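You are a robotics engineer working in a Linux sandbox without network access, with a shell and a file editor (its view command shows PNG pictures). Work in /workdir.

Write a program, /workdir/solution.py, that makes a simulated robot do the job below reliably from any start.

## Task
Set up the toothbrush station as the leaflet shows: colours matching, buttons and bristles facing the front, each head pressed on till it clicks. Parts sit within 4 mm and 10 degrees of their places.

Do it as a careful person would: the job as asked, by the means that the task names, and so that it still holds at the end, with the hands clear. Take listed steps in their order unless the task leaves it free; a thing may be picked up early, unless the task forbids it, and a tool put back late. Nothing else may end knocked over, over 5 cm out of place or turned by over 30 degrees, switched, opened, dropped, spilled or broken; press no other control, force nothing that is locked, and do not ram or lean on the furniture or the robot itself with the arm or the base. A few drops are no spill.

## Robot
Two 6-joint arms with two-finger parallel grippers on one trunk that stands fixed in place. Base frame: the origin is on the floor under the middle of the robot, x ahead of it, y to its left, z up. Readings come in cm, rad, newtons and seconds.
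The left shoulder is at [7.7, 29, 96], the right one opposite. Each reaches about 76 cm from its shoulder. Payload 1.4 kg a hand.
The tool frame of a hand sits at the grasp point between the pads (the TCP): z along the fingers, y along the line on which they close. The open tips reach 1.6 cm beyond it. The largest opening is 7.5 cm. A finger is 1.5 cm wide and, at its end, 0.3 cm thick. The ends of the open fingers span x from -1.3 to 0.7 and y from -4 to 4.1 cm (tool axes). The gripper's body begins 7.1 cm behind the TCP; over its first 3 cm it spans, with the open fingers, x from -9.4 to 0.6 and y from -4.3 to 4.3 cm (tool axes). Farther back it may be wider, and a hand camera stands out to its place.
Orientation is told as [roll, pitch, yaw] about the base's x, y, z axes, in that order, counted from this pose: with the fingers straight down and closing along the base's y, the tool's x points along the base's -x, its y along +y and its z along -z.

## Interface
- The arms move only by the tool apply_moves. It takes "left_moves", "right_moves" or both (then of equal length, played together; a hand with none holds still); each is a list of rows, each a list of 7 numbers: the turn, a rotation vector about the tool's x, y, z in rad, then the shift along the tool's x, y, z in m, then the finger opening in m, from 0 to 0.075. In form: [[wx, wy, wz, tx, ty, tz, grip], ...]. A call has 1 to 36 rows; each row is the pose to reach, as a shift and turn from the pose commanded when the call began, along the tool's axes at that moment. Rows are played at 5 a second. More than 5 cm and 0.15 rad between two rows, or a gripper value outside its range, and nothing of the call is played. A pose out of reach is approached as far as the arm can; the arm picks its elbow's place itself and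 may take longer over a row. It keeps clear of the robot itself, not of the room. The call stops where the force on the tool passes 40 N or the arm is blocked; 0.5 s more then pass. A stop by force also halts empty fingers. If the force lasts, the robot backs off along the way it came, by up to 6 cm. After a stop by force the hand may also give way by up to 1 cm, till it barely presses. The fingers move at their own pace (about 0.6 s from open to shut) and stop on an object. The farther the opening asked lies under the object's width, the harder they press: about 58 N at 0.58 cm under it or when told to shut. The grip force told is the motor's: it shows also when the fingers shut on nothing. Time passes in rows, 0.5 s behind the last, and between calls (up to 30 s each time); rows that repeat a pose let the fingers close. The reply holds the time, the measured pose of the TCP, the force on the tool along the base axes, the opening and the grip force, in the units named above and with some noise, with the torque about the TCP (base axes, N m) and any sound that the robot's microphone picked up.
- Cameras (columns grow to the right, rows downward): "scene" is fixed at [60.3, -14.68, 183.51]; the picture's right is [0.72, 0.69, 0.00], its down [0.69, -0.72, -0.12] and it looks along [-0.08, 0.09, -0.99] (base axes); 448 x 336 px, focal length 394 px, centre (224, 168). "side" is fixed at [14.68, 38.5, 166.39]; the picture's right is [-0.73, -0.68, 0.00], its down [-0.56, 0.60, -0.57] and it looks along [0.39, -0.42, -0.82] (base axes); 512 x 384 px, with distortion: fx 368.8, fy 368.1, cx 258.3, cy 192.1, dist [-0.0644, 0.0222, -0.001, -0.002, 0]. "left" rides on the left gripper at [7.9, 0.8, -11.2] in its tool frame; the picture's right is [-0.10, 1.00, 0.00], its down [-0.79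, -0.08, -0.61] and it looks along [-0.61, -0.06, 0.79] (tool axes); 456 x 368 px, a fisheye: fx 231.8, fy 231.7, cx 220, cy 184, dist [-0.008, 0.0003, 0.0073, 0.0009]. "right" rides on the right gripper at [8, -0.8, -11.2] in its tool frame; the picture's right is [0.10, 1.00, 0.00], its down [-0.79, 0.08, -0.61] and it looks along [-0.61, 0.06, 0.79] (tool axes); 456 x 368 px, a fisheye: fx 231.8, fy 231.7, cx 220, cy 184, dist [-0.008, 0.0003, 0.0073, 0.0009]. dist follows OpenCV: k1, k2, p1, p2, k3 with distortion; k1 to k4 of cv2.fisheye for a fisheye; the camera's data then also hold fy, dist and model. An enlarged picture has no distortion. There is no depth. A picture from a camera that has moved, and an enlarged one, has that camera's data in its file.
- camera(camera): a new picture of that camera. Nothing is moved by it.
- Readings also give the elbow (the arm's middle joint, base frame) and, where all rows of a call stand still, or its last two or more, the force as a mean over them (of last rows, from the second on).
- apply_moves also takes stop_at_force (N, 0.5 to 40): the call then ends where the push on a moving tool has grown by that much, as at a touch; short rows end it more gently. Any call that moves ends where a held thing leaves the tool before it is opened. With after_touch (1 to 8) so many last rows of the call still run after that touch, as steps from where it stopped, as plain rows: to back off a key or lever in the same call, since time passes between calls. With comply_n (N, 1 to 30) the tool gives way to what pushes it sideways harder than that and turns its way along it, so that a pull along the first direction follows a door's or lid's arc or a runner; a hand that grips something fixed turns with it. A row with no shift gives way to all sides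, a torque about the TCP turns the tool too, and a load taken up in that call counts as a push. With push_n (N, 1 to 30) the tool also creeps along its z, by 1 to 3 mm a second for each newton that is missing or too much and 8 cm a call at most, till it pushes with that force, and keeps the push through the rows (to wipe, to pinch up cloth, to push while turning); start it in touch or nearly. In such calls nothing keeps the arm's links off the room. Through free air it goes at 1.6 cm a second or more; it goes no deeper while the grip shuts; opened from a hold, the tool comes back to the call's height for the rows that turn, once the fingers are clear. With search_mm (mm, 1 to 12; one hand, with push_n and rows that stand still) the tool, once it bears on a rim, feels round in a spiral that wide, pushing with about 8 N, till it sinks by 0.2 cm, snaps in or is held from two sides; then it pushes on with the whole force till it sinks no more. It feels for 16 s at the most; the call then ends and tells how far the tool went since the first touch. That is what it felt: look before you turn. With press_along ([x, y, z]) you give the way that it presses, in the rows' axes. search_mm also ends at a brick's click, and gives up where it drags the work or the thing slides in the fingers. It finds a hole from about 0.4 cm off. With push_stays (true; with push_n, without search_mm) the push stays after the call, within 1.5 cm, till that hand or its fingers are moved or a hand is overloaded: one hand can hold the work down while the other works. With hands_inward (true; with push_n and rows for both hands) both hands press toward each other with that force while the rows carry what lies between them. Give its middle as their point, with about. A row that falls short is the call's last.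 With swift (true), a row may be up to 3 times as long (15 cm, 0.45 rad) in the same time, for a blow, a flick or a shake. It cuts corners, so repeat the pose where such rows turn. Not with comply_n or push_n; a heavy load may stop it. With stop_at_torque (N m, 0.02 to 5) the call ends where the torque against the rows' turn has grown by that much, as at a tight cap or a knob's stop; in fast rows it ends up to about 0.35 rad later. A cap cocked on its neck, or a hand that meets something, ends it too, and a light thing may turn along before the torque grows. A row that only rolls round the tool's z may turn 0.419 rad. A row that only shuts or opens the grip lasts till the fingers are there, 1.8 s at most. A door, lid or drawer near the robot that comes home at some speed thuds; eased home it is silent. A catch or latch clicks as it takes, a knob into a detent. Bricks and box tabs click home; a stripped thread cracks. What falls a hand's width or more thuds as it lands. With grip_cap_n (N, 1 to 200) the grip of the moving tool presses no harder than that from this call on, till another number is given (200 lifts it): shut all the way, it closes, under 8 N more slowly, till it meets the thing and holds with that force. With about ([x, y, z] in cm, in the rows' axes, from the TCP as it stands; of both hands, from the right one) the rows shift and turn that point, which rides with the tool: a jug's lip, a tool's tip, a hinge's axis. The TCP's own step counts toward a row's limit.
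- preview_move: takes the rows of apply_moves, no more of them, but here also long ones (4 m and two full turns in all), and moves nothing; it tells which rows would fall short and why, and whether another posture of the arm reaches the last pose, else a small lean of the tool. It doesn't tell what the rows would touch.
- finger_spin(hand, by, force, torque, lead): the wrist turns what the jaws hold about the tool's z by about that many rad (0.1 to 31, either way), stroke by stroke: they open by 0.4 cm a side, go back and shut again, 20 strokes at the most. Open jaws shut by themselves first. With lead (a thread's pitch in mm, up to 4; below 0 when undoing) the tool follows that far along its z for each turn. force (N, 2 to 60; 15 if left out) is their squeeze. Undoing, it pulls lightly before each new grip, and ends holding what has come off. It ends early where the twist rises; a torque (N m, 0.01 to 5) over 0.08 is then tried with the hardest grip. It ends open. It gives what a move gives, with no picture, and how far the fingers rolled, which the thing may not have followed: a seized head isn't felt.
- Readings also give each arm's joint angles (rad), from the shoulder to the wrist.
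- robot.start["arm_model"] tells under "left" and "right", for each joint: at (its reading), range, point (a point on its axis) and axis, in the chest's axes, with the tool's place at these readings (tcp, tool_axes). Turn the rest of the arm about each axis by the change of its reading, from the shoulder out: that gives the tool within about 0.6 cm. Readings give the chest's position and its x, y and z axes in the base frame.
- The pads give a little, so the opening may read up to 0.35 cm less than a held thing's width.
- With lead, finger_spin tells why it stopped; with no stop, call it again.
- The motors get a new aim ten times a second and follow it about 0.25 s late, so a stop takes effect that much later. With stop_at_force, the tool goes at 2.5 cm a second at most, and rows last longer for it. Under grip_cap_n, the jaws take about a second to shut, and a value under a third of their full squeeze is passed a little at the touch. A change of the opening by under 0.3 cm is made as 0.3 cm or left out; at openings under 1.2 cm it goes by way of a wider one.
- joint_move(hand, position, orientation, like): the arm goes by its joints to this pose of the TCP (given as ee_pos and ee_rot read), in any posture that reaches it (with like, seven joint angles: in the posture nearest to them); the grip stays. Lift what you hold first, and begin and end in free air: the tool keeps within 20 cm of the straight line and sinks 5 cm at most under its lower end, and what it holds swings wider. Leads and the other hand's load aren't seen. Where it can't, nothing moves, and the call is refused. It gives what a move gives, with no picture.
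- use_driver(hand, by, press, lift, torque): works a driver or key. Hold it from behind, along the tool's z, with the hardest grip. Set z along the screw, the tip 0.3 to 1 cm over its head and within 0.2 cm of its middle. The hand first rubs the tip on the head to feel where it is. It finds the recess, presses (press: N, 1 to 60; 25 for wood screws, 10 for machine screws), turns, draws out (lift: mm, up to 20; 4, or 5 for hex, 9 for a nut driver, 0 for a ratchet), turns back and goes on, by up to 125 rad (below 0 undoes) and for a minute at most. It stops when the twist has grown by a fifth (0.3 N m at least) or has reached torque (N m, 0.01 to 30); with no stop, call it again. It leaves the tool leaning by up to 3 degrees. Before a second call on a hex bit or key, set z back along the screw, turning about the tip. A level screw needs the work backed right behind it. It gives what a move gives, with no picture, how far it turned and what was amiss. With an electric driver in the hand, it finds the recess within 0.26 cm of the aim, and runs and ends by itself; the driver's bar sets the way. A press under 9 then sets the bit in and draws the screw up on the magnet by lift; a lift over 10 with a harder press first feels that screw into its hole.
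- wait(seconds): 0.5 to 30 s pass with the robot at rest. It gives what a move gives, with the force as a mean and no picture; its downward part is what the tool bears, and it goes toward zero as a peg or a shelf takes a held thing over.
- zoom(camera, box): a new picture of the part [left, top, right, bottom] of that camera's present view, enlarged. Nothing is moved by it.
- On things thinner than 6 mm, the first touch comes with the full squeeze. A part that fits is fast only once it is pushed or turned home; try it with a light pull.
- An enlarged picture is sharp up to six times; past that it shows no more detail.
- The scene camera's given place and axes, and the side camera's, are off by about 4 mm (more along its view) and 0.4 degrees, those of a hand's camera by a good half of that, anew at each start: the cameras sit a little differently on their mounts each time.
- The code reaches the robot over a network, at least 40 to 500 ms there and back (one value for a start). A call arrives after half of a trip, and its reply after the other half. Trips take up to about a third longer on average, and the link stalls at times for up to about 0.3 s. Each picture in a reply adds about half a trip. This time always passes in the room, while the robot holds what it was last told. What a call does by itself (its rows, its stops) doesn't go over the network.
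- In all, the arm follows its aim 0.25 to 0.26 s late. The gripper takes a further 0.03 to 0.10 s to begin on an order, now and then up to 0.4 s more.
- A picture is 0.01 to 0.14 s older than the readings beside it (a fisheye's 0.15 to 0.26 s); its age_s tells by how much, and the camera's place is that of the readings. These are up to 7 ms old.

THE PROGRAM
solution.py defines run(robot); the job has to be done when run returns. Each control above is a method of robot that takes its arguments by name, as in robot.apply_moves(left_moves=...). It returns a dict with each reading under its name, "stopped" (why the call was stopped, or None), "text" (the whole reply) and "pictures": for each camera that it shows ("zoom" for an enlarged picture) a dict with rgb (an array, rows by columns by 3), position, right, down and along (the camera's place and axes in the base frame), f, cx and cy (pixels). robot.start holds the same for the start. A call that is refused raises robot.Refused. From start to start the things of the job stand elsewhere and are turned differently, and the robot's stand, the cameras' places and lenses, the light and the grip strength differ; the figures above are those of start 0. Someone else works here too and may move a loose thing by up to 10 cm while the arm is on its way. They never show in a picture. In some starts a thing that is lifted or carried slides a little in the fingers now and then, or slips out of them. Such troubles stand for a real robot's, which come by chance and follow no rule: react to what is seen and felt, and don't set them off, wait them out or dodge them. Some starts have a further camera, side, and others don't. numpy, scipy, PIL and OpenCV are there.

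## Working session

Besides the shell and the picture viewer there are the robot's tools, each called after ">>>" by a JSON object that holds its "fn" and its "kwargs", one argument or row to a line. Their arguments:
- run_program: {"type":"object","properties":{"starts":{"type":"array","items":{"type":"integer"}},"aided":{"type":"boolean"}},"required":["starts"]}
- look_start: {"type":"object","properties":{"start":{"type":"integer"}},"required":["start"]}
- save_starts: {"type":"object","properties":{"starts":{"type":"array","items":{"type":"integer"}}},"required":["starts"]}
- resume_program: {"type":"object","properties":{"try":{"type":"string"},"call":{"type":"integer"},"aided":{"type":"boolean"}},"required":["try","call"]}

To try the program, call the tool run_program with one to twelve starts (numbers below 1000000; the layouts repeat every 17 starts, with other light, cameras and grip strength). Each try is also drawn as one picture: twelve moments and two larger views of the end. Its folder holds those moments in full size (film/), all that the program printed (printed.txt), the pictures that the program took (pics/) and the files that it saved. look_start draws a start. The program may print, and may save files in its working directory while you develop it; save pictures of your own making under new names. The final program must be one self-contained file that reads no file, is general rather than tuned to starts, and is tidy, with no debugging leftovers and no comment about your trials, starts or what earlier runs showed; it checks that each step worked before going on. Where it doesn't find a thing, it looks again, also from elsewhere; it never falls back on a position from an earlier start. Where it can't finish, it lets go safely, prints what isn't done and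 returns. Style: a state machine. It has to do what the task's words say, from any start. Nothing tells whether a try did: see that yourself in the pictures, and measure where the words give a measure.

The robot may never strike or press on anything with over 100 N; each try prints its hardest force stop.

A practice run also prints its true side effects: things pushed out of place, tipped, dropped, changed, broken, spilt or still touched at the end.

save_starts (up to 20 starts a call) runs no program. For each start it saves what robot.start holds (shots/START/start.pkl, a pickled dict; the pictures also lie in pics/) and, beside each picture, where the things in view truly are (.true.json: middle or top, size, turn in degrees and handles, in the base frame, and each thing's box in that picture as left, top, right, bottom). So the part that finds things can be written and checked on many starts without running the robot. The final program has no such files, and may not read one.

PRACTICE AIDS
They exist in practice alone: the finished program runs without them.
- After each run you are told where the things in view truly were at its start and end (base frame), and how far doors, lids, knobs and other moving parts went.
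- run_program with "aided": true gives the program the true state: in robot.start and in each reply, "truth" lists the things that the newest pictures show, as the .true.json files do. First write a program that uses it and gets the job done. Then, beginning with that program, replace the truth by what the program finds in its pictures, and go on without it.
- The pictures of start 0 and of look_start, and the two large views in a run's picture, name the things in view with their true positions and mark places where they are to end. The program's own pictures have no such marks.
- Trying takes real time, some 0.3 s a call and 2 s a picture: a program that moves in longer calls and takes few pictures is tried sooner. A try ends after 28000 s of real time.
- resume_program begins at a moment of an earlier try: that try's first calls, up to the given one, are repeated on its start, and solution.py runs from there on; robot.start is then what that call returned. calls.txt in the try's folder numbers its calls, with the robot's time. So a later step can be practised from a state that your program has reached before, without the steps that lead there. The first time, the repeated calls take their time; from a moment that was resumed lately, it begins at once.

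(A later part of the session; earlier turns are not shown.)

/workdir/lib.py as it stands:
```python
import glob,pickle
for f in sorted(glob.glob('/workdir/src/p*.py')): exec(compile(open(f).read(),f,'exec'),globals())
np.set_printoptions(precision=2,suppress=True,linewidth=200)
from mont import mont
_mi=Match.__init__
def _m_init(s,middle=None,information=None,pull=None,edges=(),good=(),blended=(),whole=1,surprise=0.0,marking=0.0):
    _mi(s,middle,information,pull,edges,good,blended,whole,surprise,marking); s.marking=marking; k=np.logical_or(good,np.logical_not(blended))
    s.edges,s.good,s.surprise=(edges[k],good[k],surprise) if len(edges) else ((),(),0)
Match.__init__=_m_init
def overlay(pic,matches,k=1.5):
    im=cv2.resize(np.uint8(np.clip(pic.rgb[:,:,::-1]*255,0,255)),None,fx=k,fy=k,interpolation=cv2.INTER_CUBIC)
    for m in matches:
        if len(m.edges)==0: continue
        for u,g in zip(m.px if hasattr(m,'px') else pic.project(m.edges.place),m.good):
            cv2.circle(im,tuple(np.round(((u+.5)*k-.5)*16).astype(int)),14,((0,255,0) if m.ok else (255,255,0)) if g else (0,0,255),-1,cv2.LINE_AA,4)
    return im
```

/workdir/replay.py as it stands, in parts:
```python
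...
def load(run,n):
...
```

```bash
cd /workdir && cat src/p4_arm.py; sed -n 625,660p runs/028_start76/calls.txt | cut -c1-400
```

```text
# ---------------------------------------------------------------------- arms

JOINTS = [0, 1, 3, 4, 5, 6]
LINK_MASSES = np.array([0.0, 1.4, 1.0, 0.45, 0.35, 0.7])
FRICTION_LAG = np.radians([0.04, 0.22, 0.02, 0.66, 0.38, 0.38])
STIR = np.radians([0.02, 0.02, 0.03, 0.05, 0.05, 0.08])
SERVO_GIVE = np.radians([0.15, 0.15, 0.15, 4.0, 4.0, 4.0])
FOLD = np.array([0, 0, 0, 0.02, 0, 0])  # the camera meets the forearm just before the wrist's end
OPEN = 7.5

# What the readings may be off by: the arm's foot, the joints' zeros, their sag per N m, the
# camera's mount, play in the joints, and a rest that changes slowly with the posture.
FOOT, ZEROS, SAG, MOUNT, PLAY, REST = (slice(k, k + 6) for k in range(0, 36, 6))
ARM_SPREAD = np.r_[0.7, 0.4, 0.4, np.radians([0.5, 1.3, 0.4]),
                   np.radians([0.4, 0.8, 1.3, 2.0, 2.0, 2.5]),
                   np.radians([0.01, 0.08, 0.15, 0.25, 0.35, 0.8]),
                   0.22, 0.22, 0.3, np.radians([0.3, 0.3, 0.3]),
                   np.radians([0.04, 0.03, 0.03, 0.05, 0.09, 0.09]),
                   0.08, 0.08, 0.08, np.radians([0.12, 0.12, 0.12])]


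# A finger in the tool's axes: at each z, the x of its slanted edge and its thickness.
FINGER = np.array([(1.45, -0.9, 0.3), (0.8, -1.4, 0.5), (0, -2.0, 0.7), (-1, -2.75, 0.95),
                   (-2, -3.5, 1.2), (-3.2, -4.9, 1.5), (-4.6, -6.7, 1.8), (-6.1, -9.4, 2.1)])
FINGER_BALLS = np.array([(x, thick / 2, z, thick / 2) for z, back, thick in FINGER for x in
                         np.linspace(back + thick / 2, 0.7 - thick / 2, int(3.7 - back / 3))])
PALM_BALLS = np.array([(x, y, -7.7, 1.4) for x in (-8.2, -6.3, -4.4, -2.5, -0.6) for y in (-3, -1, 1, 3)]
                      + [(-4.4, 0, z, 3.2) for z in (-10.5, -13, -15.5, -18)] + [(-8.3, 0, -10.3, 1.9)])
STALK_BALLS = np.array([(x, 0, -12, 0.7) for x in (-0.5, 1, 2.5, 4, 5.5, 7)] + [(8.5, 0, -12, 1.65)])
FINGERS = slice(0, 2 * len(FINGER_BALLS))


def tool_pose(reply, side):
    spin = Rotation.from_euler("xyz", reply[side + "_ee_rot"]).as_matrix()
    return Pose(reply[side + "_ee_pos"], spin @ FINGERS_DOWN)


class Arm:
    """One arm: its kinematics as read, their estimated errors, and its latest readings."""

    def __init__(self, start, side):
        model, chest = start["arm_model"][side], np.array(start["chest position"])
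        self.side, self.sign = side, 1 if side == "left" else -1
        self.q0 = np.array(model["at"])[JOINTS]
        self.limits = np.array(model["range"])[JOINTS]
        self.points = np.array(model["point"])[JOINTS] + chest
        self.axes = unit(np.array(model["axis"])[JOINTS])
        self.tool0 = Pose(model["tcp"] + chest,
                          Rotation.from_matrix(np.array(model["tool_axes"]).T).as_matrix())
        self.square_up()
        self.lens = start["pictures"][side]
        self.gains = white_balance(self.lens["rgb"])
        self.mount = tool_pose(start, side).inverse() @ camera_pose(self.lens)
        self.errors = np.zeros(len(ARM_SPREAD))
        self.errors[SAG] = np.radians([0, 0.04, 0.05, 0.3, 0.9, 0.3])
        self.q, self.grip = self.q0, OPEN
        self.read(start)
        self.anchor()

    def anchor(self):
        """Notes that the command lies where the arm is, as at the start and after a stop."""
        self.told = self.q
        self.trend, self.bias, self.strain = np.zeros((3, 6))

    def square_up(self):
        """Restates the model with the wrist straight and its axes exactly square to each other."""
        straight = np.r_[self.q0[:4], np.pi / 2, self.q0[5]]
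        (self.tool0, points, axes), self.q0 = self.chain(straight), straight
        axes[1:4] = unit(square_to(axes[1], axes[0]))
        axes[4] = unit(square_to(axes[4], axes[1]))
        axes[5] = unit(square_to(square_to(axes[5], axes[1]), axes[4]))
        points[4:] = points[4] + dot(points[5] - points[4], axes[4]) * axes[4]
        self.points, self.axes = points[0] + square_to(points - points[0], axes[1]), axes

    def read(self, reply):
        """Takes in a reply's readings and returns how far each joint has moved."""
        q = self.solve(tool_pose(reply, self.side))
        moved, self.q = q - self.q, q
        self.opening = reply[self.side + "_opening"]
        self.force = np.array(reply.get(self.side + "_mean force", reply[self.side + "_force"]))
        return moved

    def chain(self, q):
        """The tool's pose, and each joint's point and axis, for ideal joints at q."""
        turns = turn(along(q - self.q0, self.axes))
        R, p = np.eye(3), np.zeros(3)
        points, axes = np.empty((2,) + q.shape + (3,))
        for i in range(6):
            points[..., i, :], axes[..., i, :] = R @ self.points[i] + p, R @ self.axes[i]
            R = R @ turns[..., i, :, :]
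            p = points[..., i, :] - R @ self.points[i]
        return Pose(p, R) @ self.tool0, points, axes

    def solve(self, tool):
        """The ideal joint angles for a tool pose, elbow up. Beyond reach the elbow is straight."""
        (foot, shoulder, elbow, wrist, centre, _), axes = self.points, self.axes
        moved = tool @ self.tool0.inverse()
        target = moved.out(centre) - foot
        swivel = angle_about(axes[0], centre - foot, target)
        back = turn(along(-swivel, axes[0]))
        R, hinge = back @ moved.R, axes[1]
        aside = np.arcsin(np.clip(dot(R @ axes[5], cross(axes[4], axes[5])), -1, 1))
        pitch = angle_about(hinge, axes[5], R @ axes[5])
        pitched = turn(along(pitch, hinge))
        roll = angle_about(R @ axes[5], pitched @ axes[4], R @ axes[4])
        span = turned(back, target) + foot - pitched @ (centre - wrist) - shoulder
        upper, fore = elbow - shoulder, wrist - elbow
        cos = (dot(span, span) - upper @ upper - fore @ fore) / (2 * norm(upper) * norm(fore))
        bend = np.arccos(np.clip(cos, -1, 1)) - angle_about(hinge, upper, fore)
        lift = angle_about(hinge, upper + turn(along(bend, hinge)) @ fore, span)
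        q = self.q0 + np.stack([swivel, lift, bend, pitch - lift - bend, aside, roll], -1)
        return (q + np.pi) % (2 * np.pi) - np.pi

    def weights(self, q):
        """Roughly the torque (N m) that the arm's own weight puts on each joint."""
        tool, points, axes = self.chain(q)
        ends = np.concatenate([points[..., 1:, :], tool.p[..., None, :]], -2)
        middles = points + np.array([0.5, 0.5, 0.5, 1, 0.2, 0.55])[:, None] * (ends - points)
        borne = np.triu(np.ones((6, 6))) * LINK_MASSES
        moment = borne @ middles - borne.sum(1)[:, None] * points
        return 0.098 * dot(axes, cross(moment, -EZ))

    def bear(self, point, force):
        """Notes the torques (N m) of a force on the tool, at a point given in the tool's axes."""
        tool, points, axes = self.chain(self.q + self.bent(self.q))
        self.strain = dot(axes, cross(tool.out(point) - points, force @ self.foot().R)) / 100

    def bent(self, q):
        return self.errors[ZEROS] + self.errors[PLAY] + self.errors[SAG] * (self.weights(q) + self.strain)

    def foot(self):
        origin = Pose(self.points[0])
        return origin.nudged(self.errors[FOOT]) @ origin.inverse()

    def frames(self, q):
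        """Where the tool and the joints truly are when the joints read q."""
        tool, points, _ = self.chain(q + self.bent(q))
        foot = self.foot()
        return (foot @ tool).nudged(self.errors[REST]), foot.out(points)

    def hand(self):
        return self.frames(self.q)[0]

    def hand_rates(self):
        """How the true tool pose changes with each error."""
        tool, points, axes = self.chain(self.q + self.bent(self.q))
        J = np.vstack([cross(axes, tool.p - points).T, axes.T])
        return np.hstack([lever(self.points[0], tool.p), J, J * (self.weights(self.q) + self.strain),
                          np.zeros((6, 6)), J, np.eye(6)])

    def eye_in_hand(self):
        return self.mount.nudged(self.errors[MOUNT])

    def joints_for(self, hand):
        """The readings at which the tool truly has this pose."""
        q = self.solve(self.foot().inverse() @ hand.nudged(-self.errors[REST]))
        return q - self.bent(q - self.bent(q))

    def leeway(self, q):
        """How far (rad) a posture is from the joints' ends and from a straight elbow."""
        low, high = self.limits.T - (np.minimum(self.errors[ZEROS], 0), np.maximum(self.errors[ZEROS] + FOLD, 0))
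        ends = np.minimum(q - low, high - q).min(-1)
        return np.minimum(ends, q[..., 2] - 0.42)

    def gripper_balls(self, opening):
        """The gripper as balls (x, y, z, radius) in the tool's axes; the last is the camera."""
        finger = FINGER_BALLS + (0, opening / 2, 0, 0)
        return np.vstack([finger, finger * (1, -1, 1, 1), PALM_BALLS,
                          STALK_BALLS + (0, self.mount.p[1], 0, 0)])

    @staticmethod
    def link_balls(joints):
        """The links as balls, from the shoulder to the wrist's motor: centres and radii."""
        foot, shoulder, elbow, wrist, centre, _ = np.moveaxis(joints, -2, 0)
        outward = unit(cross(cross(EZ, centre - foot), wrist - centre))
        centres = ([shoulder + k / 6 * (elbow - shoulder) for k in range(6)]
                   + [elbow + k / 7 * (wrist - elbow) for k in range(8)] + [centre + 6.3 * outward])
        return np.stack(centres, -2), np.r_[[4.2] * 6, 5, 4.2, [3.6] * 5, 4.2, 4.1]

    def balls(self):
        """The whole arm as it stands: centres and radii."""
        (hand, joints), gripper = self.frames(self.q), self.gripper_balls(self.opening)
        centres, radii = self.link_balls(joints)
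        return np.vstack([hand.out(gripper[:, :3]), centres]), np.r_[gripper[:, 3], radii]

    def hides(self, points, eye, margin=0.1):
        """Which points lie behind this arm, as the eye sees them."""
        centres, radii = self.balls()
        bulky = (radii > 0.65) & (norm(centres - eye) > 4)
        centres, way = centres[bulky] - eye, unit(points - eye)
        depth = way @ centres.T
        hidden = ((dot(centres, centres) - depth ** 2 < (radii[bulky] + 0.4) ** 2) & (depth > 0)
                  & (depth < norm(points - eye)[:, None])).any(1)
        hand = self.hand()
        way, eye = (points - eye) @ hand.R, hand.into(eye)
        for side in (-1, 1):
            normals = np.array([EX, EZ, [-0.8, 0, 0.6], -EZ, -side * EY, [0, side, 0.24]])
            limits = np.array([0.7, 1.6, 1.6, 7.1, -self.opening / 2, self.opening / 2 + 0.7])
            rate = way @ normals.T
            t = (limits + margin - normals @ eye) / np.where(abs(rate) < 1e-9, 1e-9, rate)
            hidden |= np.where(rate < 0, t, 0).max(1) < np.where(rate >= 0, t, 1.03).min(1)
        return hidden

    def window(self, points):
        """The box in the fisheye picture whose enlargement shows these points."""
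        at = (self.hand() @ self.eye_in_hand()).into(points)
        flat = np.clip(at[:, :2] / np.maximum(at[:, 2:], 1.0), (-1.2, -1.1), (1.2, 0.8))
        middle = (flat.min(0) + flat.max(0)) / 2
        half = np.maximum(np.ptp(flat, axis=0) / 2, 0.6 * max(np.ptp(flat, axis=0).max() / 2, 0.25))
        corners = middle + half * np.array([[(-1, -1), (-1, 1)], [(1, -1), (1, 1)]])
        radius = np.maximum(norm(corners), 1e-6)
        bent = along(self.lens["f"] * np.arctan(radius) / radius, corners) + (self.lens["cx"], self.lens["cy"])
        box = [bent[0, :, 0].max(), bent[:, 0, 1].max(), bent[1, :, 0].min(), bent[:, 1, 1].min()]
        return [int(round(v)) for v in np.clip(box, 0, self.lens["rgb"].shape[1::-1] * 2)]
625 1031.7 s apply_moves
626 1036.1 s apply_moves
627 1037.5 s wait
628 1037.7 s zoom
629 1038.3 s zoom
630 1040.6 s apply_moves
631 1042.0 s wait
632 1042.2 s zoom
633 1042.8 s zoom
634 1044.8 s apply_moves
635 1046.2 s wait
636 1046.5 s zoom
637 1047.1 s zoom
638 1050.0 s apply_moves
639 1051.3 s wait
640 1051.6 s zoom
641 1052.5 s zoom
642 1054.8 s apply_moves
643 1056.0 s apply_moves
644 1057.3 s apply_moves
645 1058.8 s apply_moves
646 1061.3 s apply_moves
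647 1062.8 s apply_moves
648 1069.6 s apply_moves
649 1074.1 s apply_moves
650 1075.5 s apply_moves
651 1077.0 s apply_moves
652 1078.5 s apply_moves
653 1091.0 s apply_moves
654 1092.1 s apply_moves
655 1093.7 s apply_moves
656 1095.2 s apply_moves
657 1101.4 s apply_moves
658 1102.9 s apply_moves
659 1104.4 s apply_moves
660 1106.0 s apply_moves
```

```bash
cd /workdir && cat > fq.py.tmp <<'E'
E
rm fq.py.tmp; cat fq.py; python3 fq.py runs/028_start76 618 660
```

```text
import pickle,sys,numpy as np
np.set_printoptions(precision=3,suppress=True,linewidth=200)
d=sys.argv[1]; F=pickle.load(open(d+'/forces.pkl','rb')); S=pickle.load(open(d+'/start.pkl','rb'))
print(np.array(S['arm_model']['left']['range'])[[0,1,3,4,5,6]].T)
for f in F:
    if int(sys.argv[2])<=f[0]<=int(sys.argv[3]): print(f[0],f[1][0],'cmd',f[2],'q',f[3],'diff',f[2]-f[3],f[4],f[6])
[[-2.583 -1.536  0.035 -1.536  0.035 -2.059]
 [ 3.019  2.059  3.054  1.536  3.107  2.059]]
619 r cmd [ 0.12   0.753  2.069 -0.693  1.787  0.153] q [ 0.123  0.757  2.058 -0.703  1.77   0.159] diff [-0.003 -0.005  0.011  0.01   0.017 -0.005] [-1.8, 0.0, 0.5] [0.02, -0.01, 0.0]
620 r cmd [ 0.121  0.754  2.071 -0.711  1.788  0.158] q [ 0.125  0.76   2.058 -0.704  1.777  0.159] diff [-0.004 -0.006  0.013 -0.007  0.012 -0.   ] [-0.2, 0.4, 0.5] [-0.02, 0.03, 0.07]
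621 r cmd [ 0.121  0.754  2.071 -0.711  1.788  0.158] q [ 0.125  0.76   2.058 -0.706  1.772  0.159] diff [-0.004 -0.006  0.013 -0.006  0.017 -0.001] [-0.1, 0.4, 0.5] [0.01, -0.02, 0.04]
622 r cmd [ 0.121  0.644  2.071 -0.588  1.785  0.159] q [ 0.126  0.666  2.06  -0.612  1.772  0.158] diff [-0.005 -0.022  0.011  0.023  0.013  0.001] [0.4, 0.5, -1.6] [0.04, -0.02, -0.05]
625 r cmd [0.785 1.083 0.52  0.675 2.26  0.527] q [0.789 1.042 0.602 0.625 2.262 0.522] diff [-0.004  0.04  -0.082  0.05  -0.002  0.005] [-1.3, -0.9, 0.5] [-0.02, 0.05, -0.04]
626 l cmd [ 0.075  0.759  0.916  0.722  0.827 -0.76 ] q [ 0.069  0.759  0.898  0.75   0.833 -0.755] diff [ 0.006  0.     0.018 -0.028 -0.006 -0.005] [-0.2, 0.1, 0.6] [0.03, 0.03, -0.01]
630 r cmd [0.784 1.188 0.32  0.848 2.28  0.585] q [0.79  1.13  0.437 0.759 2.269 0.567] diff [-0.006  0.058 -0.116  0.089  0.011  0.019] [-3.2, -2.0, -0.7] [0.01, 0.01, 0.0]
634 r cmd [0.784 1.13  0.44  0.788 2.27  0.588] q [0.79  1.105 0.511 0.749 2.269 0.576] diff [-0.006  0.025 -0.071  0.04   0.001  0.012] [2.4, 2.9, 0.1] [-0.04, 0.02, 0.0]
638 r cmd [0.79  1.068 0.563 0.686 2.289 0.524] q [0.795 1.061 0.595 0.671 2.278 0.526] diff [-0.005  0.006 -0.032  0.014  0.011 -0.002] [2.6, 2.6, 0.8] [0.03, 0.03, 0.0]
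642 r cmd [0.786 0.973 0.741 0.6   2.26  0.568] q [0.793 0.978 0.752 0.592 2.265 0.548] diff [-0.006 -0.005 -0.012  0.009 -0.005  0.02 ] [3.3, 2.6, 0.0] [-0.08, 0.01, -0.01]
643 r cmd [0.786 0.837 1.024 0.449 2.259 0.572] q [0.791 0.849 1.015 0.454 2.261 0.554] diff [-0.005 -0.012  0.009 -0.005 -0.002  0.018] [2.0, 2.7, 0.6] [-0.08, -0.04, -0.02]
644 r cmd [0.785 1.218 0.241 0.855 2.257 0.571] q [0.79  1.186 0.307 0.788 2.259 0.555] diff [-0.005  0.032 -0.066  0.067 -0.001  0.016] [-0.9, -1.7, 0.7] [0.01, 0.03, 0.0]
645 l cmd [ 0.075  0.759  0.916  0.722  0.827 -0.76 ] q [ 0.07   0.761  0.9    0.747  0.833 -0.758] diff [ 0.005 -0.001  0.016 -0.025 -0.005 -0.002] [-0.1, -0.6, 0.3] [0.0, 0.03, 0.02]
646 l cmd [ 0.01   0.688  0.919  0.859  0.788 -0.835] q [ 0.01   0.699  0.912  0.849  0.79  -0.826] diff [-0.    -0.011  0.006  0.01  -0.002 -0.009] [2.1, 0.8, 0.9] [0.02, -0.06, 0.03]
647 r cmd [0.785 1.218 0.241 0.855 2.257 0.571] q [0.789 1.187 0.3   0.803 2.259 0.555] diff [-0.005  0.032 -0.06   0.052 -0.001  0.016] [0.3, -0.9, -0.2] [-0.02, -0.03, -0.01]
648 l cmd [-0.521 -0.173  1.704  1.268  1.58   0.007] q [-0.522 -0.171  1.705  1.261  1.571 -0.006] diff [ 0.    -0.002 -0.001  0.007  0.01   0.013] [1.9, 0.3, 0.3] [0.02, -0.05, 0.03]
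649 r cmd [0.729 1.107 1.071 0.052 2.175 0.465] q [0.732 1.098 1.077 0.056 2.185 0.462] diff [-0.003  0.008 -0.007 -0.004 -0.01   0.003] [-4.8, -4.2, 1.5] [0.15, -0.14, 0.08]
650 r cmd [0.726 1.469 0.301 0.435 2.181 0.465] q [0.725 1.415 0.407 0.414 2.226 0.427] diff [ 0.001  0.054 -0.107  0.022 -0.045  0.038] [-5.4, -6.4, 0.0] [0.09, -0.16, 0.1]
651 l cmd [-0.521 -0.173  1.704  1.268  1.58   0.007] q [-0.523 -0.171  1.706  1.261  1.571 -0.006] diff [ 0.002 -0.002 -0.002  0.006  0.009  0.013] [0.6, -0.2, 0.1] [-0.01, -0.04, -0.02]
652 r cmd [0.726 1.469 0.301 0.435 2.181 0.465] q [0.725 1.413 0.412 0.412 2.223 0.428] diff [ 0.001  0.057 -0.111  0.023 -0.043  0.037] [-3.8, -5.4, 0.3] [0.08, -0.1, 0.1]
653 r cmd [0.872 0.963 0.302 0.831 2.    0.363] q [0.878 0.919 0.388 0.759 2.003 0.349] diff [-0.007  0.044 -0.086  0.072 -0.003  0.014] [0.2, -2.3, -0.6] [-0.01, -0.05, 0.02]
654 r cmd [0.874 0.669 0.867 0.496 1.999 0.365] q [0.877 0.673 0.874 0.507 1.996 0.352] diff [-0.004 -0.004 -0.007 -0.01   0.003  0.013] [2.0, 2.4, 0.5] [-0.02, 0.01, -0.01]
655 l cmd [-0.521 -0.173  1.704  1.268  1.58   0.007] q [-0.523 -0.173  1.708  1.262  1.571 -0.004] diff [ 0.002 -0.001 -0.003  0.006  0.009  0.011] [0.7, 0.5, 0.7] [0.02, -0.03, -0.05]
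656 r cmd [0.874 0.669 0.867 0.496 1.999 0.365] q [0.879 0.67  0.881 0.489 1.998 0.353] diff [-0.006 -0.    -0.014  0.007  0.001  0.012] [2.4, 2.4, 1.1] [-0.06, -0.01, 0.0]
657 r cmd [ 0.712  1.113  1.105 -0.121  1.813  0.179] q [ 0.728  1.105  1.116 -0.151  1.803  0.181] diff [-0.016  0.008 -0.011  0.03   0.011 -0.001] [-1.7, 0.7, 1.8] [-0.13, -0.06, -0.08]
658 r cmd [0.722 1.476 0.339 0.228 1.799 0.184] q [0.728 1.478 0.335 0.205 1.793 0.182] diff [-0.007 -0.003  0.004  0.024  0.006  0.002] [-1.4, -0.6, 0.6] [0.02, -0.03, -0.05]
659 l cmd [-0.521 -0.173  1.704  1.268  1.58   0.007] q [-0.523 -0.173  1.708  1.262  1.572 -0.003] diff [ 0.001  0.    -0.004  0.006  0.009  0.01 ] [0.1, 0.4, -0.1] [0.01, -0.01, -0.02]
660 r cmd [0.722 1.476 0.339 0.228 1.799 0.184] q [0.728 1.49  0.31  0.224 1.794 0.182] diff [-0.007 -0.014  0.03   0.004  0.005  0.002] [-2.2, -0.8, 1.1] [-0.01, -0.04, -0.03]
```

```bash
cd /workdir && cat src/p6_plan.py
```

```text
# ------------------------------------------------------------------ planning

ROBOT_BODY = (Block([-60, -50, 0], [17, 50, 93]), Block([-60, -10, 0], [7, 10, 200]))
FAR = 3.0

# For each kind of part: the heights on its axis where it may be held, the best of them, and how
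# far beyond the TCP its axis then lies.
HOLDS = {"handle": ((1.3, 2.8, 4.3, 5.4, 6.5, 7.5, 8.7, 9.9, 11.3), 7.0, 0.3),
         "ring": ((0.5,), 0.5, 1.0),
         "head": ((0.8, 1.5, 2.0, 2.4, 3.1, 3.8), 2.2, 0.6),
         "timer": ((1.0, 2.5, 4.3, 6.0, 7.4), 6.5, 0.2),
         "beaker": ((1.6, 3.0, 4.4, 5.8, 7.0), 5.8, 0.0)}
PITCHES = np.arange(-150, 151, 5)
YAWS = np.arange(-180, 180, 10)
BACK_OFF = 4.5
SPARE = 1.2
LIFT = 3.2
DEAD_END = 20.0


def shape_distance(body, points):
    return np.min([part.distance(points) for part in body.solids], 0)


class Grasps:
    """The ways to hold a part: poses of the hand in the part's axes, by hold and by yaw."""

    def __init__(self, body, arm):
        (heights, best, depth), width = HOLDS[body.kind], WIDTH[body.kind]
        style, height, pitch, yaw = combinations(range(3), heights, PITCHES, YAWS)
        R, cos, sin = aim(pitch, yaw), np.cos(np.radians(pitch)), np.sin(np.radians(pitch))
        # Style 0 holds it deep in the pads. The others use the very tips, which then stay clear
        # of what it rests on: 1 if it lies, 2 if it is a ring that stands.
        overlap = width / 2 - 0.32
        depth = np.choose(style, [depth, 1.6 + (np.maximum(0.9 * cos, -0.7 * cos) - overlap)
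                                  / np.maximum(abs(sin), 0.1), 1.25])
        if body.kind == "ring":
            height = np.where(style == 2, 0.18, -0.1) + (1.6 - depth) * abs(cos) + np.maximum(0.7 * sin, -0.9 * sin)
            height = np.where(style == 1, best, height)
        self.hands = Pose(along(height, EZ) - along(depth, R[..., 2]), R)
        fits = np.choose(style, [True, (abs(sin) > 0.7) & (width < 3), (cos > 0.4) & (body.kind == "ring")])
        cost = (0.15 * (height - best)) ** 2 + 0.1 * (pitch < 0) + 0.4 * (style > 0)
        if body.kind == "head":
            cost += ramp(abs(pitch), 15, 70) + 1.5 * (abs(height - 2) > 1)
        else:
            cost += ramp(abs(pitch), 55, 150) + 2.0 * (body.kind == "handle") * (abs(height - best) > 3.5)
        self.cost = np.where(fits, cost, np.inf)
        shut, wide = arm.gripper_balls(width), arm.gripper_balls(width + SPARE)
        shut[FINGERS.stop:, 3] += 0.6
        for balls, back in ((shut, 0), (wide, 1), (wide, 2)):
            for live in batches(np.flatnonzero(np.isfinite(self.cost)), 1000):
                points = self.hands[live].out(balls[:, :3] - back * EZ)
                self.cost[live[(shape_distance(body, points) - balls[:, 3]).min(1) < -0.03]] = np.inf


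class Planner:
    """Finds postures and paths that keep the arms clear of everything known."""

    def __init__(self, world):
        self.world, self.grasps = world, {}
        self.rng = np.random.default_rng(0)
        self.sides = [arm.points[0, 1] + 9 * arm.sign for arm in (world.arms["right"], world.arms["left"])]
        self.obstructed = {side: [] for side in world.arms}

    def widen(self, points):
        """Notes that there is no wall as far to the sides as these points."""
        self.sides = [min(self.sides[0], points[:, 1].min()), max(self.sides[1], points[:, 1].max())]

    def other(self, arm):
        return self.world.arms["right" if arm.side == "left" else "left"]

    def load(self, arm):
        return next((b for b in self.world.bodies.values() if b.parent == arm.side), None)

    def room_gaps(self, centres, radii, skip=()):
        """How far each ball is from the walls, the table and the things on it, up to FAR."""
        world = self.world
        gaps = np.minimum(centres[..., 1] - self.sides[0], self.sides[1] - centres[..., 1])
        gaps = np.minimum(gaps, centres[..., 2] - world.pose("table").p[2])
        gaps, radii = np.minimum(gaps - radii, FAR), np.broadcast_to(radii, gaps.shape)
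        for body in world.bodies.values():
            if body.name in skip or world.carried(body.name) or not body.solids:
                continue
            pose = world.pose(body.name)
            low, high = (corner + FAR * k for corner, k in zip(body.bounds(pose), (-1, 1)))
            close = np.nonzero((centres[..., 2] - radii < high[2]) & (centres[..., 1] - radii < high[1])
                               & (centres[..., 1] + radii > low[1]) & (centres[..., 0] + radii > low[0]))
            points, sizes, found = pose.into(centres[close]), radii[close], gaps[close]
            for part in body.solids if len(points) else ():
                near = np.flatnonzero(norm(points - part.centre) < part.size + sizes + found)
                found[near] = np.minimum(found[near], part.distance(points[near]) - sizes[near])
            gaps[close] = found
        return gaps

    def room(self, arm, q, opening, skip=(), passing=False):
        """For each posture: the room that the arm has, as a share of what it should have.
        On the way it should have more, and its load and the other arm count as well."""
        hands, joints = arm.frames(q)
        balls, (links, link_radii) = arm.gripper_balls(opening), arm.link_balls(joints)
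        if passing and self.load(arm):
            skin = self.load(arm).local.out(self.load(arm).skin)
            balls = np.vstack([np.c_[skin, np.zeros(len(skin))], balls])
        centres = np.concatenate([links[:, 7:], hands.out(balls[:, :3])], 1)
        radii = np.r_[link_radii[7:], balls[:, 3]]
        wish = np.interp(radii, (0.15, 1.0, 4.0), (1.5, 1.8, 2.8) if passing else (0.5, 1.2, 2.5))
        gaps = self.room_gaps(centres, radii, skip)
        for block in ROBOT_BODY:
            gaps = np.minimum(gaps, block.distance(centres) - radii)
        ends = np.stack([centres[:, -1], hands.p], 1)
        room = np.minimum((gaps / wish).min(1), norm(ends[:, :, None] - links[:, None, :13]).min((1, 2)) - 7)
        if passing:
            theirs, their_radii = self.other(arm).balls()
            mine, bulky = (radii > 1.3) | (radii < 0.2), (their_radii > 1.3) | (their_radii < 0.2)
            apart = norm(centres[:, mine, None] - theirs[bulky]) - radii[mine, None] - their_radii[bulky]
            room = np.minimum(room, apart.min((1, 2)) / 4 - 0.25)
        for posture in self.obstructed[arm.side]:
            room = np.minimum(room, norm((q - posture) * (10, 10, 10, 4, 2, 2)))
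        return room

    def parking(self, arm):
        """A high posture that leaves the middle free: as far to the arm's side as there is room."""
        postures = np.tile(arm.solve(Pose([32, arm.points[0, 1], 105], aim(20))), (7, 1))
        postures[:, 0] += arm.sign * arm.axes[0, 2] * np.radians(np.linspace(30, 0, 7))
        return postures[np.argmax(np.minimum(self.room(arm, postures, OPEN), 1.05))]

    # ---- paths

    def route(self, arm, goal, opening):
        """The corners of a clear path in joint space from where the arm is to a posture: the
        first with room to spare, else the roomiest. None if there is none."""
        ends = np.array([arm.q, goal])
        first, last = self.room(arm, ends, opening, passing=True)
        best, best_room = None, min(first, last, 0.55) - 0.08
        for corners in self.detours(arm, ends) if last >= 0 else ():
            path = between(corners, 0.03)
            tools = arm.chain(path)[0]
            way = np.r_[0, np.cumsum(norm(np.diff(tools.p, axis=0)))]
            least = np.minimum(first + 0.06 * way, last + 0.06 * (way[-1] - way)) - 0.08
            room = self.room(arm, path, opening, passing=True)
            if (room > np.minimum(least, 0.9)).all():
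                return corners[1:]
            if room.min() > best_room and (room > np.minimum(least, 0.5)).all():
                best, best_room = corners[1:], room.min()
        return best

    def detours(self, arm, ends):
        """Paths between two postures: the straight one, then ones by ever wider ways round."""
        yield ends
        hands = arm.frames(ends)[0]
        for size in (3, 5, 8, 12, 18, 25):
            rises = [size * EZ, size * (EZ - 0.6 * EX), size * (0.7 * EZ - 0.7 * hands.axis)]
            rises += list(size * (0.6 * EZ + 0.6 * self.rng.normal(size=(8, 2, 3))))
            for rise in rises:
                up, down = hands.shifted(rise)
                straight = Pose.join([line(hands[0], up, 5), line(up, down, 9), line(down, hands[1], 5)])[:-1]
                for vias in map(arm.joints_for, (up, down, hands.shifted(rise), straight)):
                    if np.any(arm.leeway(vias) > 0):
                        yield np.vstack([ends[0], vias[arm.leeway(vias) > 0], ends[1]])
        for _ in range(60):
            vias = ends + self.rng.normal(size=(2, 6)) * 0.25 - (0, 0.35, 0, 0, 0, 0)
            if arm.leeway(vias).min() > 0:
                yield np.vstack([ends[0], vias, ends[1]])

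    # ---- views

    def vantages(self, arm, points, distance, cost_of_way, but, lowest):
        """Postures from which the arm's camera sees these points, the best first, with the hand
        and its camera above the height lowest. cost_of_way judges the way the camera looks."""
        target = points.mean(0)
        pitch, yaw, aside, scale = combinations(np.arange(-10, 101, 11), np.arange(-96, 97, 12),
                                                (-0.45, 0, 0.45), (0.8, 1, 1.3, 1.7))
        R = aim(pitch, yaw)
        way = turned(R, unit(np.c_[0 * aside - 0.25, aside, 0 * aside + 0.97]))
        eyes = target - along(distance * scale, way)
        hands = Pose(eyes - R @ arm.mount.p, R)
        q = arm.joints_for(hands)
        allowed = (arm.leeway(q) > 0.08) & (np.minimum(eyes[:, 2], hands.p[:, 2]) > lowest)
        cost = np.where(allowed, cost_of_way(way) + abs(np.log(scale)) + 0.4 * abs(aside)
                        + 0.08 * norm(q - arm.q), np.inf)
        order = np.argsort(cost)[:np.isfinite(cost).sum()]
        for batch in batches(order, 60):
            for i in batch[self.room(arm, q[batch], arm.grip, passing=True) > 1]:
                if self.world.hidden(points, eyes[i], but, [self.other(arm)]).mean() < 0.25:
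                    yield q[i]

    # ---- grasps

    def stance_cost(self, arm, body, hands, lift=LIFT):
        """What it costs to take or leave a part with the hand at each of these poses: to go between there
        and above it with the part, to go between there and behind it without, and to shut there."""
        stations = [(0, 0, SPARE), (lift, 0, 0), (0, BACK_OFF, SPARE), (0, BACK_OFF / 3, SPARE), (lift / 2, 0, 0)]
        cost = 3 * hands.R[:, 2, 1] ** 2 + np.where(hands.axis[:, 2] > 0.2, np.inf, 0)
        cost[(arm.leeway(arm.solve(hands)) < -0.1) | (abs(hands.R[:, 2, 1]) > 0.6)] = np.inf
        postures = np.zeros((len(stations), len(cost), 6))
        for k, (rise, back, _) in enumerate(stations):
            live = np.flatnonzero(np.isfinite(cost))
            postures[k, live] = arm.joints_for(hands[live].shifted(rise * EZ - back * hands.axis[live]))
            leeway = arm.leeway(postures[k, live])
            cost[live] += np.where(leeway > 0.04, 0.3 * ramp(leeway, 0.5, 0) ** 2, np.inf)
        for k, (_, _, spare) in enumerate(stations):
            for live in batches(np.flatnonzero(np.isfinite(cost)), 1000):
                room = self.room(arm, postures[k, live], WIDTH[body.kind] + spare, [body.name])
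                cost[live] += np.where(room > 0.25, ramp(room, 1.1, 0) ** 2, np.inf)
        for live in batches(np.flatnonzero(np.isfinite(cost)), 1000):
            cost[live[self.room(arm, postures[0, live], WIDTH[body.kind], [body.name]) < -0.15]] = np.inf
        for posture in self.obstructed[arm.side]:
            cost += ramp(norm(postures - posture).min(0), 0.7, 0.1)
        return cost

    def opening(self, arm, body, hand):
        """How far to open the fingers to take a part: generously, if there is room."""
        postures = arm.joints_for(hand.shifted(along([0, -1.5, -3], hand.axis)))
        openings = np.minimum(WIDTH[body.kind] + SPARE + np.array([1.0, 0.5, 0]), OPEN)
        return max(openings, key=lambda opening: min(self.room(arm, postures, opening, [body.name]).min(), 0.5))

    def ways_to_hold(self, body, arm):
        if (body.kind, arm.side) not in self.grasps:
            self.grasps[body.kind, arm.side] = Grasps(body, arm)
        return self.grasps[body.kind, arm.side]

    def grasp_costs(self, arm, body, pose, lift=LIFT):
        """The cost of each way to hold a part at this pose, by hold and by yaw."""
        grasps = self.ways_to_hold(body, arm)
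        cost, live = grasps.cost / 2, np.flatnonzero(np.isfinite(grasps.cost))
        cost[live] += self.stance_cost(arm, body, pose @ grasps.hands[live], lift)
        return cost.reshape(-1, len(YAWS))

    def goal_costs(self, body, goal, turn_cost, lift):
        """For each arm: the cost of each way to hold a part that is to be left at a goal.
        turn_cost says what it costs, by YAWS, to leave it turned there."""
        straight = [self.grasp_costs(arm, body, goal, lift) for arm in self.world.arms.values()]
        return [np.min([np.roll(costs, -yaw // 10, 1) + extra for yaw, extra in zip(YAWS, turn_cost)], 0)
                for costs in straight]

    def staging_costs(self, arm, body, stages, costs):
        """For each of some poses of a part: the cheapest way to hold it there, with its cost."""
        grasps, costs = self.ways_to_hold(body, arm), costs.flatten()
        live, balls = np.flatnonzero(np.isfinite(costs)), arm.gripper_balls(WIDTH[body.kind] + SPARE)
        hands = stages[0] @ grasps.hands[live]
        lowest = (hands.out(balls[:, :3])[..., 2] - balls[:, 3]).min(1) - stages[0].out(body.skin)[:, 2].min()
        costs[live] += np.where((hands.axis[:, 2] < -0.3) & (lowest > 0.15), 6 * hands.R[:, 2, 1] ** 2, np.inf)
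        jumbled = costs + self.rng.uniform(0, 0.7, len(costs))
        best = np.argsort(jumbled)[:min(14, np.isfinite(costs).sum())]
        found = np.full((len(stages.p), len(best) + 1), np.inf)
        if len(best):
            stage, way = combinations(range(len(stages.p)), best)
            found[:, :-1] = (costs[way] + self.stance_cost(arm, body, stages[stage] @ grasps.hands[way])).reshape(
                len(found), -1)
        return found.min(1), np.r_[best, 0][found.argmin(1)]

    @staticmethod
    def attitudes(body, grasp):
        """The ways a part may be put down from a grasp: standing, and lying under the hand."""
        side = unit(cross(EZ, grasp.R[:, 1]))
        up = -side * np.sign(side @ grasp.axis + 1e-6)
        return ([np.eye(3)] * (body.kind != "handle")
                + [np.array([EZ, cross(up, EZ), up])] * (body.kind != "ring"))

    def detour(self, body, points):
        return norm(points - self.world.middle(body.name)) + norm(points - self.world.pose("board").p)

    def flat_poses(self, body, attitude, spots, count):
        """Poses of a part in this attitude on some of these spots: on the table, or well on the board."""
        board, chance = self.world.pose("board"), np.exp(-self.detour(body, spots) / 14)
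        places = self.rng.choice(spots, count, p=chance / chance.sum())
        yaws = self.rng.uniform(0, 360, count)
        if body.kind == "handle":
            yaws[::4] = heading(board.R[:, 0])
        poses = Pose(places + self.rng.uniform(-0.7, 0.7, (count, 3)) * (1, 1, 0), yawed(yaws) @ attitude)
        poses = poses.shifted(-square_to(poses.R @ body.middle, EZ) - (body.skin @ attitude[2]).min() * EZ)
        footing = board.into(poses.out(body.skin[::5]))[..., :2]
        return poses[(abs(footing) < np.array(BOARD_HALF) - 0.6).all((1, 2)) | (places[:, 2] < board.p[2] - 0.5)]

    def leaning_poses(self, attitude, count):
        """Poses of a handle that lies with its foot on the table and its neck on the board's front edge."""
        neck, y = self.rng.uniform((8.6, 3 - BOARD_HALF[1]), (10.2, BOARD_HALF[1] - 3), (count, 2)).T
        R = turn(along(-np.arcsin(BOARD_HEIGHT / neck), EY)) @ attitude
        over_edge = along(y, EY) + (-BOARD_HALF[0], 0, WIDTH["handle"] / 2)
        return self.world.pose("board") @ Pose(over_edge - along(neck, R[..., 2]), R)

    def stages(self, body, attitude, spots):
        """Free poses for a part in this attitude, and their costs. A good one is near, and one
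        from which the part cannot roll toward the table's edge."""
        poses, firm = self.flat_poses(body, attitude, spots, 9000), KDTree(spots[:, :2])
        if body.kind == "handle":
            poses = Pose.join([poses, self.leaning_poses(attitude, 1500)])
        middles, roll = poses.out(body.middle), cross(poses.axis, EZ)
        astray = firm.query((middles + 8 * np.array([roll, -roll]))[..., :2])[0].max(0)
        costs = (0.015 * self.detour(body, middles) + 0.15 * np.maximum(astray - 1, 0)
                 + (3.0 if body.kind == "handle" else 0.5) * abs(roll @ self.world.pose("board").R[:, 0]))
        fits = firm.query(poses.p[:, :2])[0] < 6.5
        for live in batches(np.flatnonzero(fits), 1000):
            fits[live] = self.room_gaps(poses[live].out(body.skin) + EZ, 0, [body.name]).min(1) > 0.97
        best = np.flatnonzero(fits)[np.argsort((costs - 0.8 * self.rng.gumbel(size=len(costs)))[fits])[:300]]
        return poses[best], costs[best]

    def best_stage(self, body, stages, costs, leave):
        """The cost and the index of the stage that is best, given the move from there to the goal.
        Where no stage has such a move, chance has a say, so that the next try begins differently."""
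        live = np.flatnonzero(np.isfinite(costs))
        if not len(live):
            return np.inf, 0
        onward = [self.staging_costs(arm, body, stages[live], at_goal)[0]
                  for arm, at_goal in zip(self.world.arms.values(), leave)]
        costs = costs[live] + np.min(onward + [DEAD_END + self.rng.uniform(0, 1.5, len(live))], 0)
        return costs.min(), live[costs.argmin()]

    def transfer(self, body, leave, spots, aside=False):
        """The next move that brings a part toward a goal with the costs leave: an arm, the hand's
        pose in the part's axes, and where to put it down on the way (None: at the goal, unless
        it is to go aside). None if there is no such move."""
        arms = list(self.world.arms.values())
        take = [self.grasp_costs(arm, body, self.world.pose(body.name)) for arm in arms]
        options = [(np.inf if aside else (a + b).min(), arm, (a + b).argmin(), None)
                   for arm, a, b in zip(arms, take, leave)]
        if aside or (min(option[0] for option in options) > 2.5 and np.min(leave) < np.inf):
            for arm, costs in zip(arms, take):
                options += self.staged_options(arm, body, costs, leave, spots) if costs.min() < np.inf else []
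        cost, arm, way, stage = min(options, key=lambda option: option[0])
        return (arm, self.ways_to_hold(body, arm).hands[way], stage) if cost < np.inf else None

    def staged_options(self, arm, body, take, leave, spots):
        """Moves that put a part down, standing or lying, on its way to the goal."""
        least = np.inf
        for attitude in self.attitudes(body, self.ways_to_hold(body, arm).hands[take.argmin()]) * 3:
            stages, costs = self.stages(body, attitude, spots)
            if len(costs) and least > 3.5:
                first, ways = self.staging_costs(arm, body, stages, take)
                cost, best = self.best_stage(body, stages, costs + first, leave)
                least = min(least, cost)
                yield 1.5 + cost, arm, ways[best], stages[best]

    def resting_place(self, arm, body, leave, spots):
        """A free pose in which the arm can put down the part that it holds, or None."""
        grasp, options = body.local.inverse(), [(np.inf, None)]
        for attitude in self.attitudes(body, grasp):
            stages, costs = self.stages(body, attitude, spots)
            costs += np.min([self.stance_cost(arm, body, stages.shifted(gap * EZ) @ grasp) + 2 * DEAD_END * gap
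                             for gap in (0, 0.5, 1.0, 2.0, 4.0)], 0)
            if np.isfinite(costs).any():
                cost, best = self.best_stage(body, stages, costs, leave)
                options.append((cost, stages[best]))
        return min(options, key=lambda option: option[0])[1]
```

```bash
cd /workdir && cat > el.py <<'E'
import pickle,glob,numpy as np,sys
np.set_printoptions(precision=3,suppress=True,linewidth=200)
R=[]
for d in sorted(glob.glob('runs/02[5-8]_start*')):
    try: F=pickle.load(open(d+'/forces.pkl','rb'))
    except Exception: continue
    for f in F:
        if f[7] is None and abs(f[4][2])<4: R.append(np.r_[f[2],f[3]])
R=np.array(R); c,q=R[:,2],R[:,8]
for lo,hi in zip([0,.3,.4,.5,.6,.7,.8,.9,1,1.2,1.5,2],[.3,.4,.5,.6,.7,.8,.9,1,1.2,1.5,2,3]):
    m=(c>=lo)&(c<hi)
    if m.any(): print(lo,hi,m.sum(),np.percentile((c-q)[m],[2,16,50,84,98]))
E
python3 el.py; cat replay.py
```

```text
0 0.3 6 [-0.121 -0.112 -0.063 -0.034 -0.031]
0.3 0.4 11 [-0.115 -0.109 -0.085 -0.02   0.025]
0.4 0.5 30 [-0.09  -0.047 -0.026  0.018  0.069]
0.5 0.6 122 [-0.057 -0.032 -0.006  0.016  0.04 ]
0.6 0.7 224 [-0.045 -0.023 -0.003  0.014  0.045]
0.7 0.8 410 [-0.026 -0.013 -0.001  0.011  0.034]
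0.8 0.9 623 [-0.027 -0.013 -0.001  0.012  0.026]
0.9 1 972 [-0.022 -0.01   0.     0.01   0.022]
1 1.2 2640 [-0.019 -0.009 -0.     0.008  0.018]
1.2 1.5 2930 [-0.017 -0.007 -0.     0.007  0.017]
1.5 2 5352 [-0.013 -0.006 -0.     0.005  0.014]
2 3 4026 [-0.008 -0.004 -0.     0.003  0.009]
from lib import *
SHAPES=dict(PART_SHAPES,station=station_shape,board=lambda c:board_shape(),table=lambda c:[],leaflet=lambda c:leaflet_shape())
STARTS={}
def folder(run):
    a=str(run).split(':'); return glob.glob('/workdir/runs/%03d_start%s'%(int(a[0]),a[1] if len(a)>1 else '*'))[0]
def load(run,n):
    d=folder(run)
    if d not in STARTS: STARTS[d]=pickle.load(open(d+'/start.pkl','rb'))
    side,call,data,snap,truth=pickle.load(open(d+'/s%03d.pkl'%n,'rb'))
    data['rgb']=cv2.imread(d+'/s%03d.png'%n)[:,:,::-1].copy()
    arms={h:Arm(STARTS[d],h) for h in('left','right')}; W=World(arms)
    for h,(q,e,o) in snap['arms'].items(): arms[h].q,arms[h].errors,arms[h].opening=q,e,o; arms[h].grip=o
    c=snap['cov'].astype(float); W.cov=(c+c.T)/2; W.slots=snap['slots']
    for name,kind,colour,parent,p,R,sure in snap['bodies']:
        b=Body(name,kind,SHAPES[kind](colour),colour); b.parent,b.local=parent,Pose(p,R); b.sure=sure; W.bodies[name]=b
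    return W,arms[side],data,truth
class Fake:
    class Refused(Exception): pass
    def __init__(s,start): s.start=start
def task_of(run,n):
    W,arm,data,_=load(run,n); d=folder(run)
    T=Task(Fake(STARTS[d])); T.world=W; T.arms=W.arms; T.planner=Planner(W)
    p=Picture(data,arm.gains); p.eye=W.eye(arm); return T,arm,p
```

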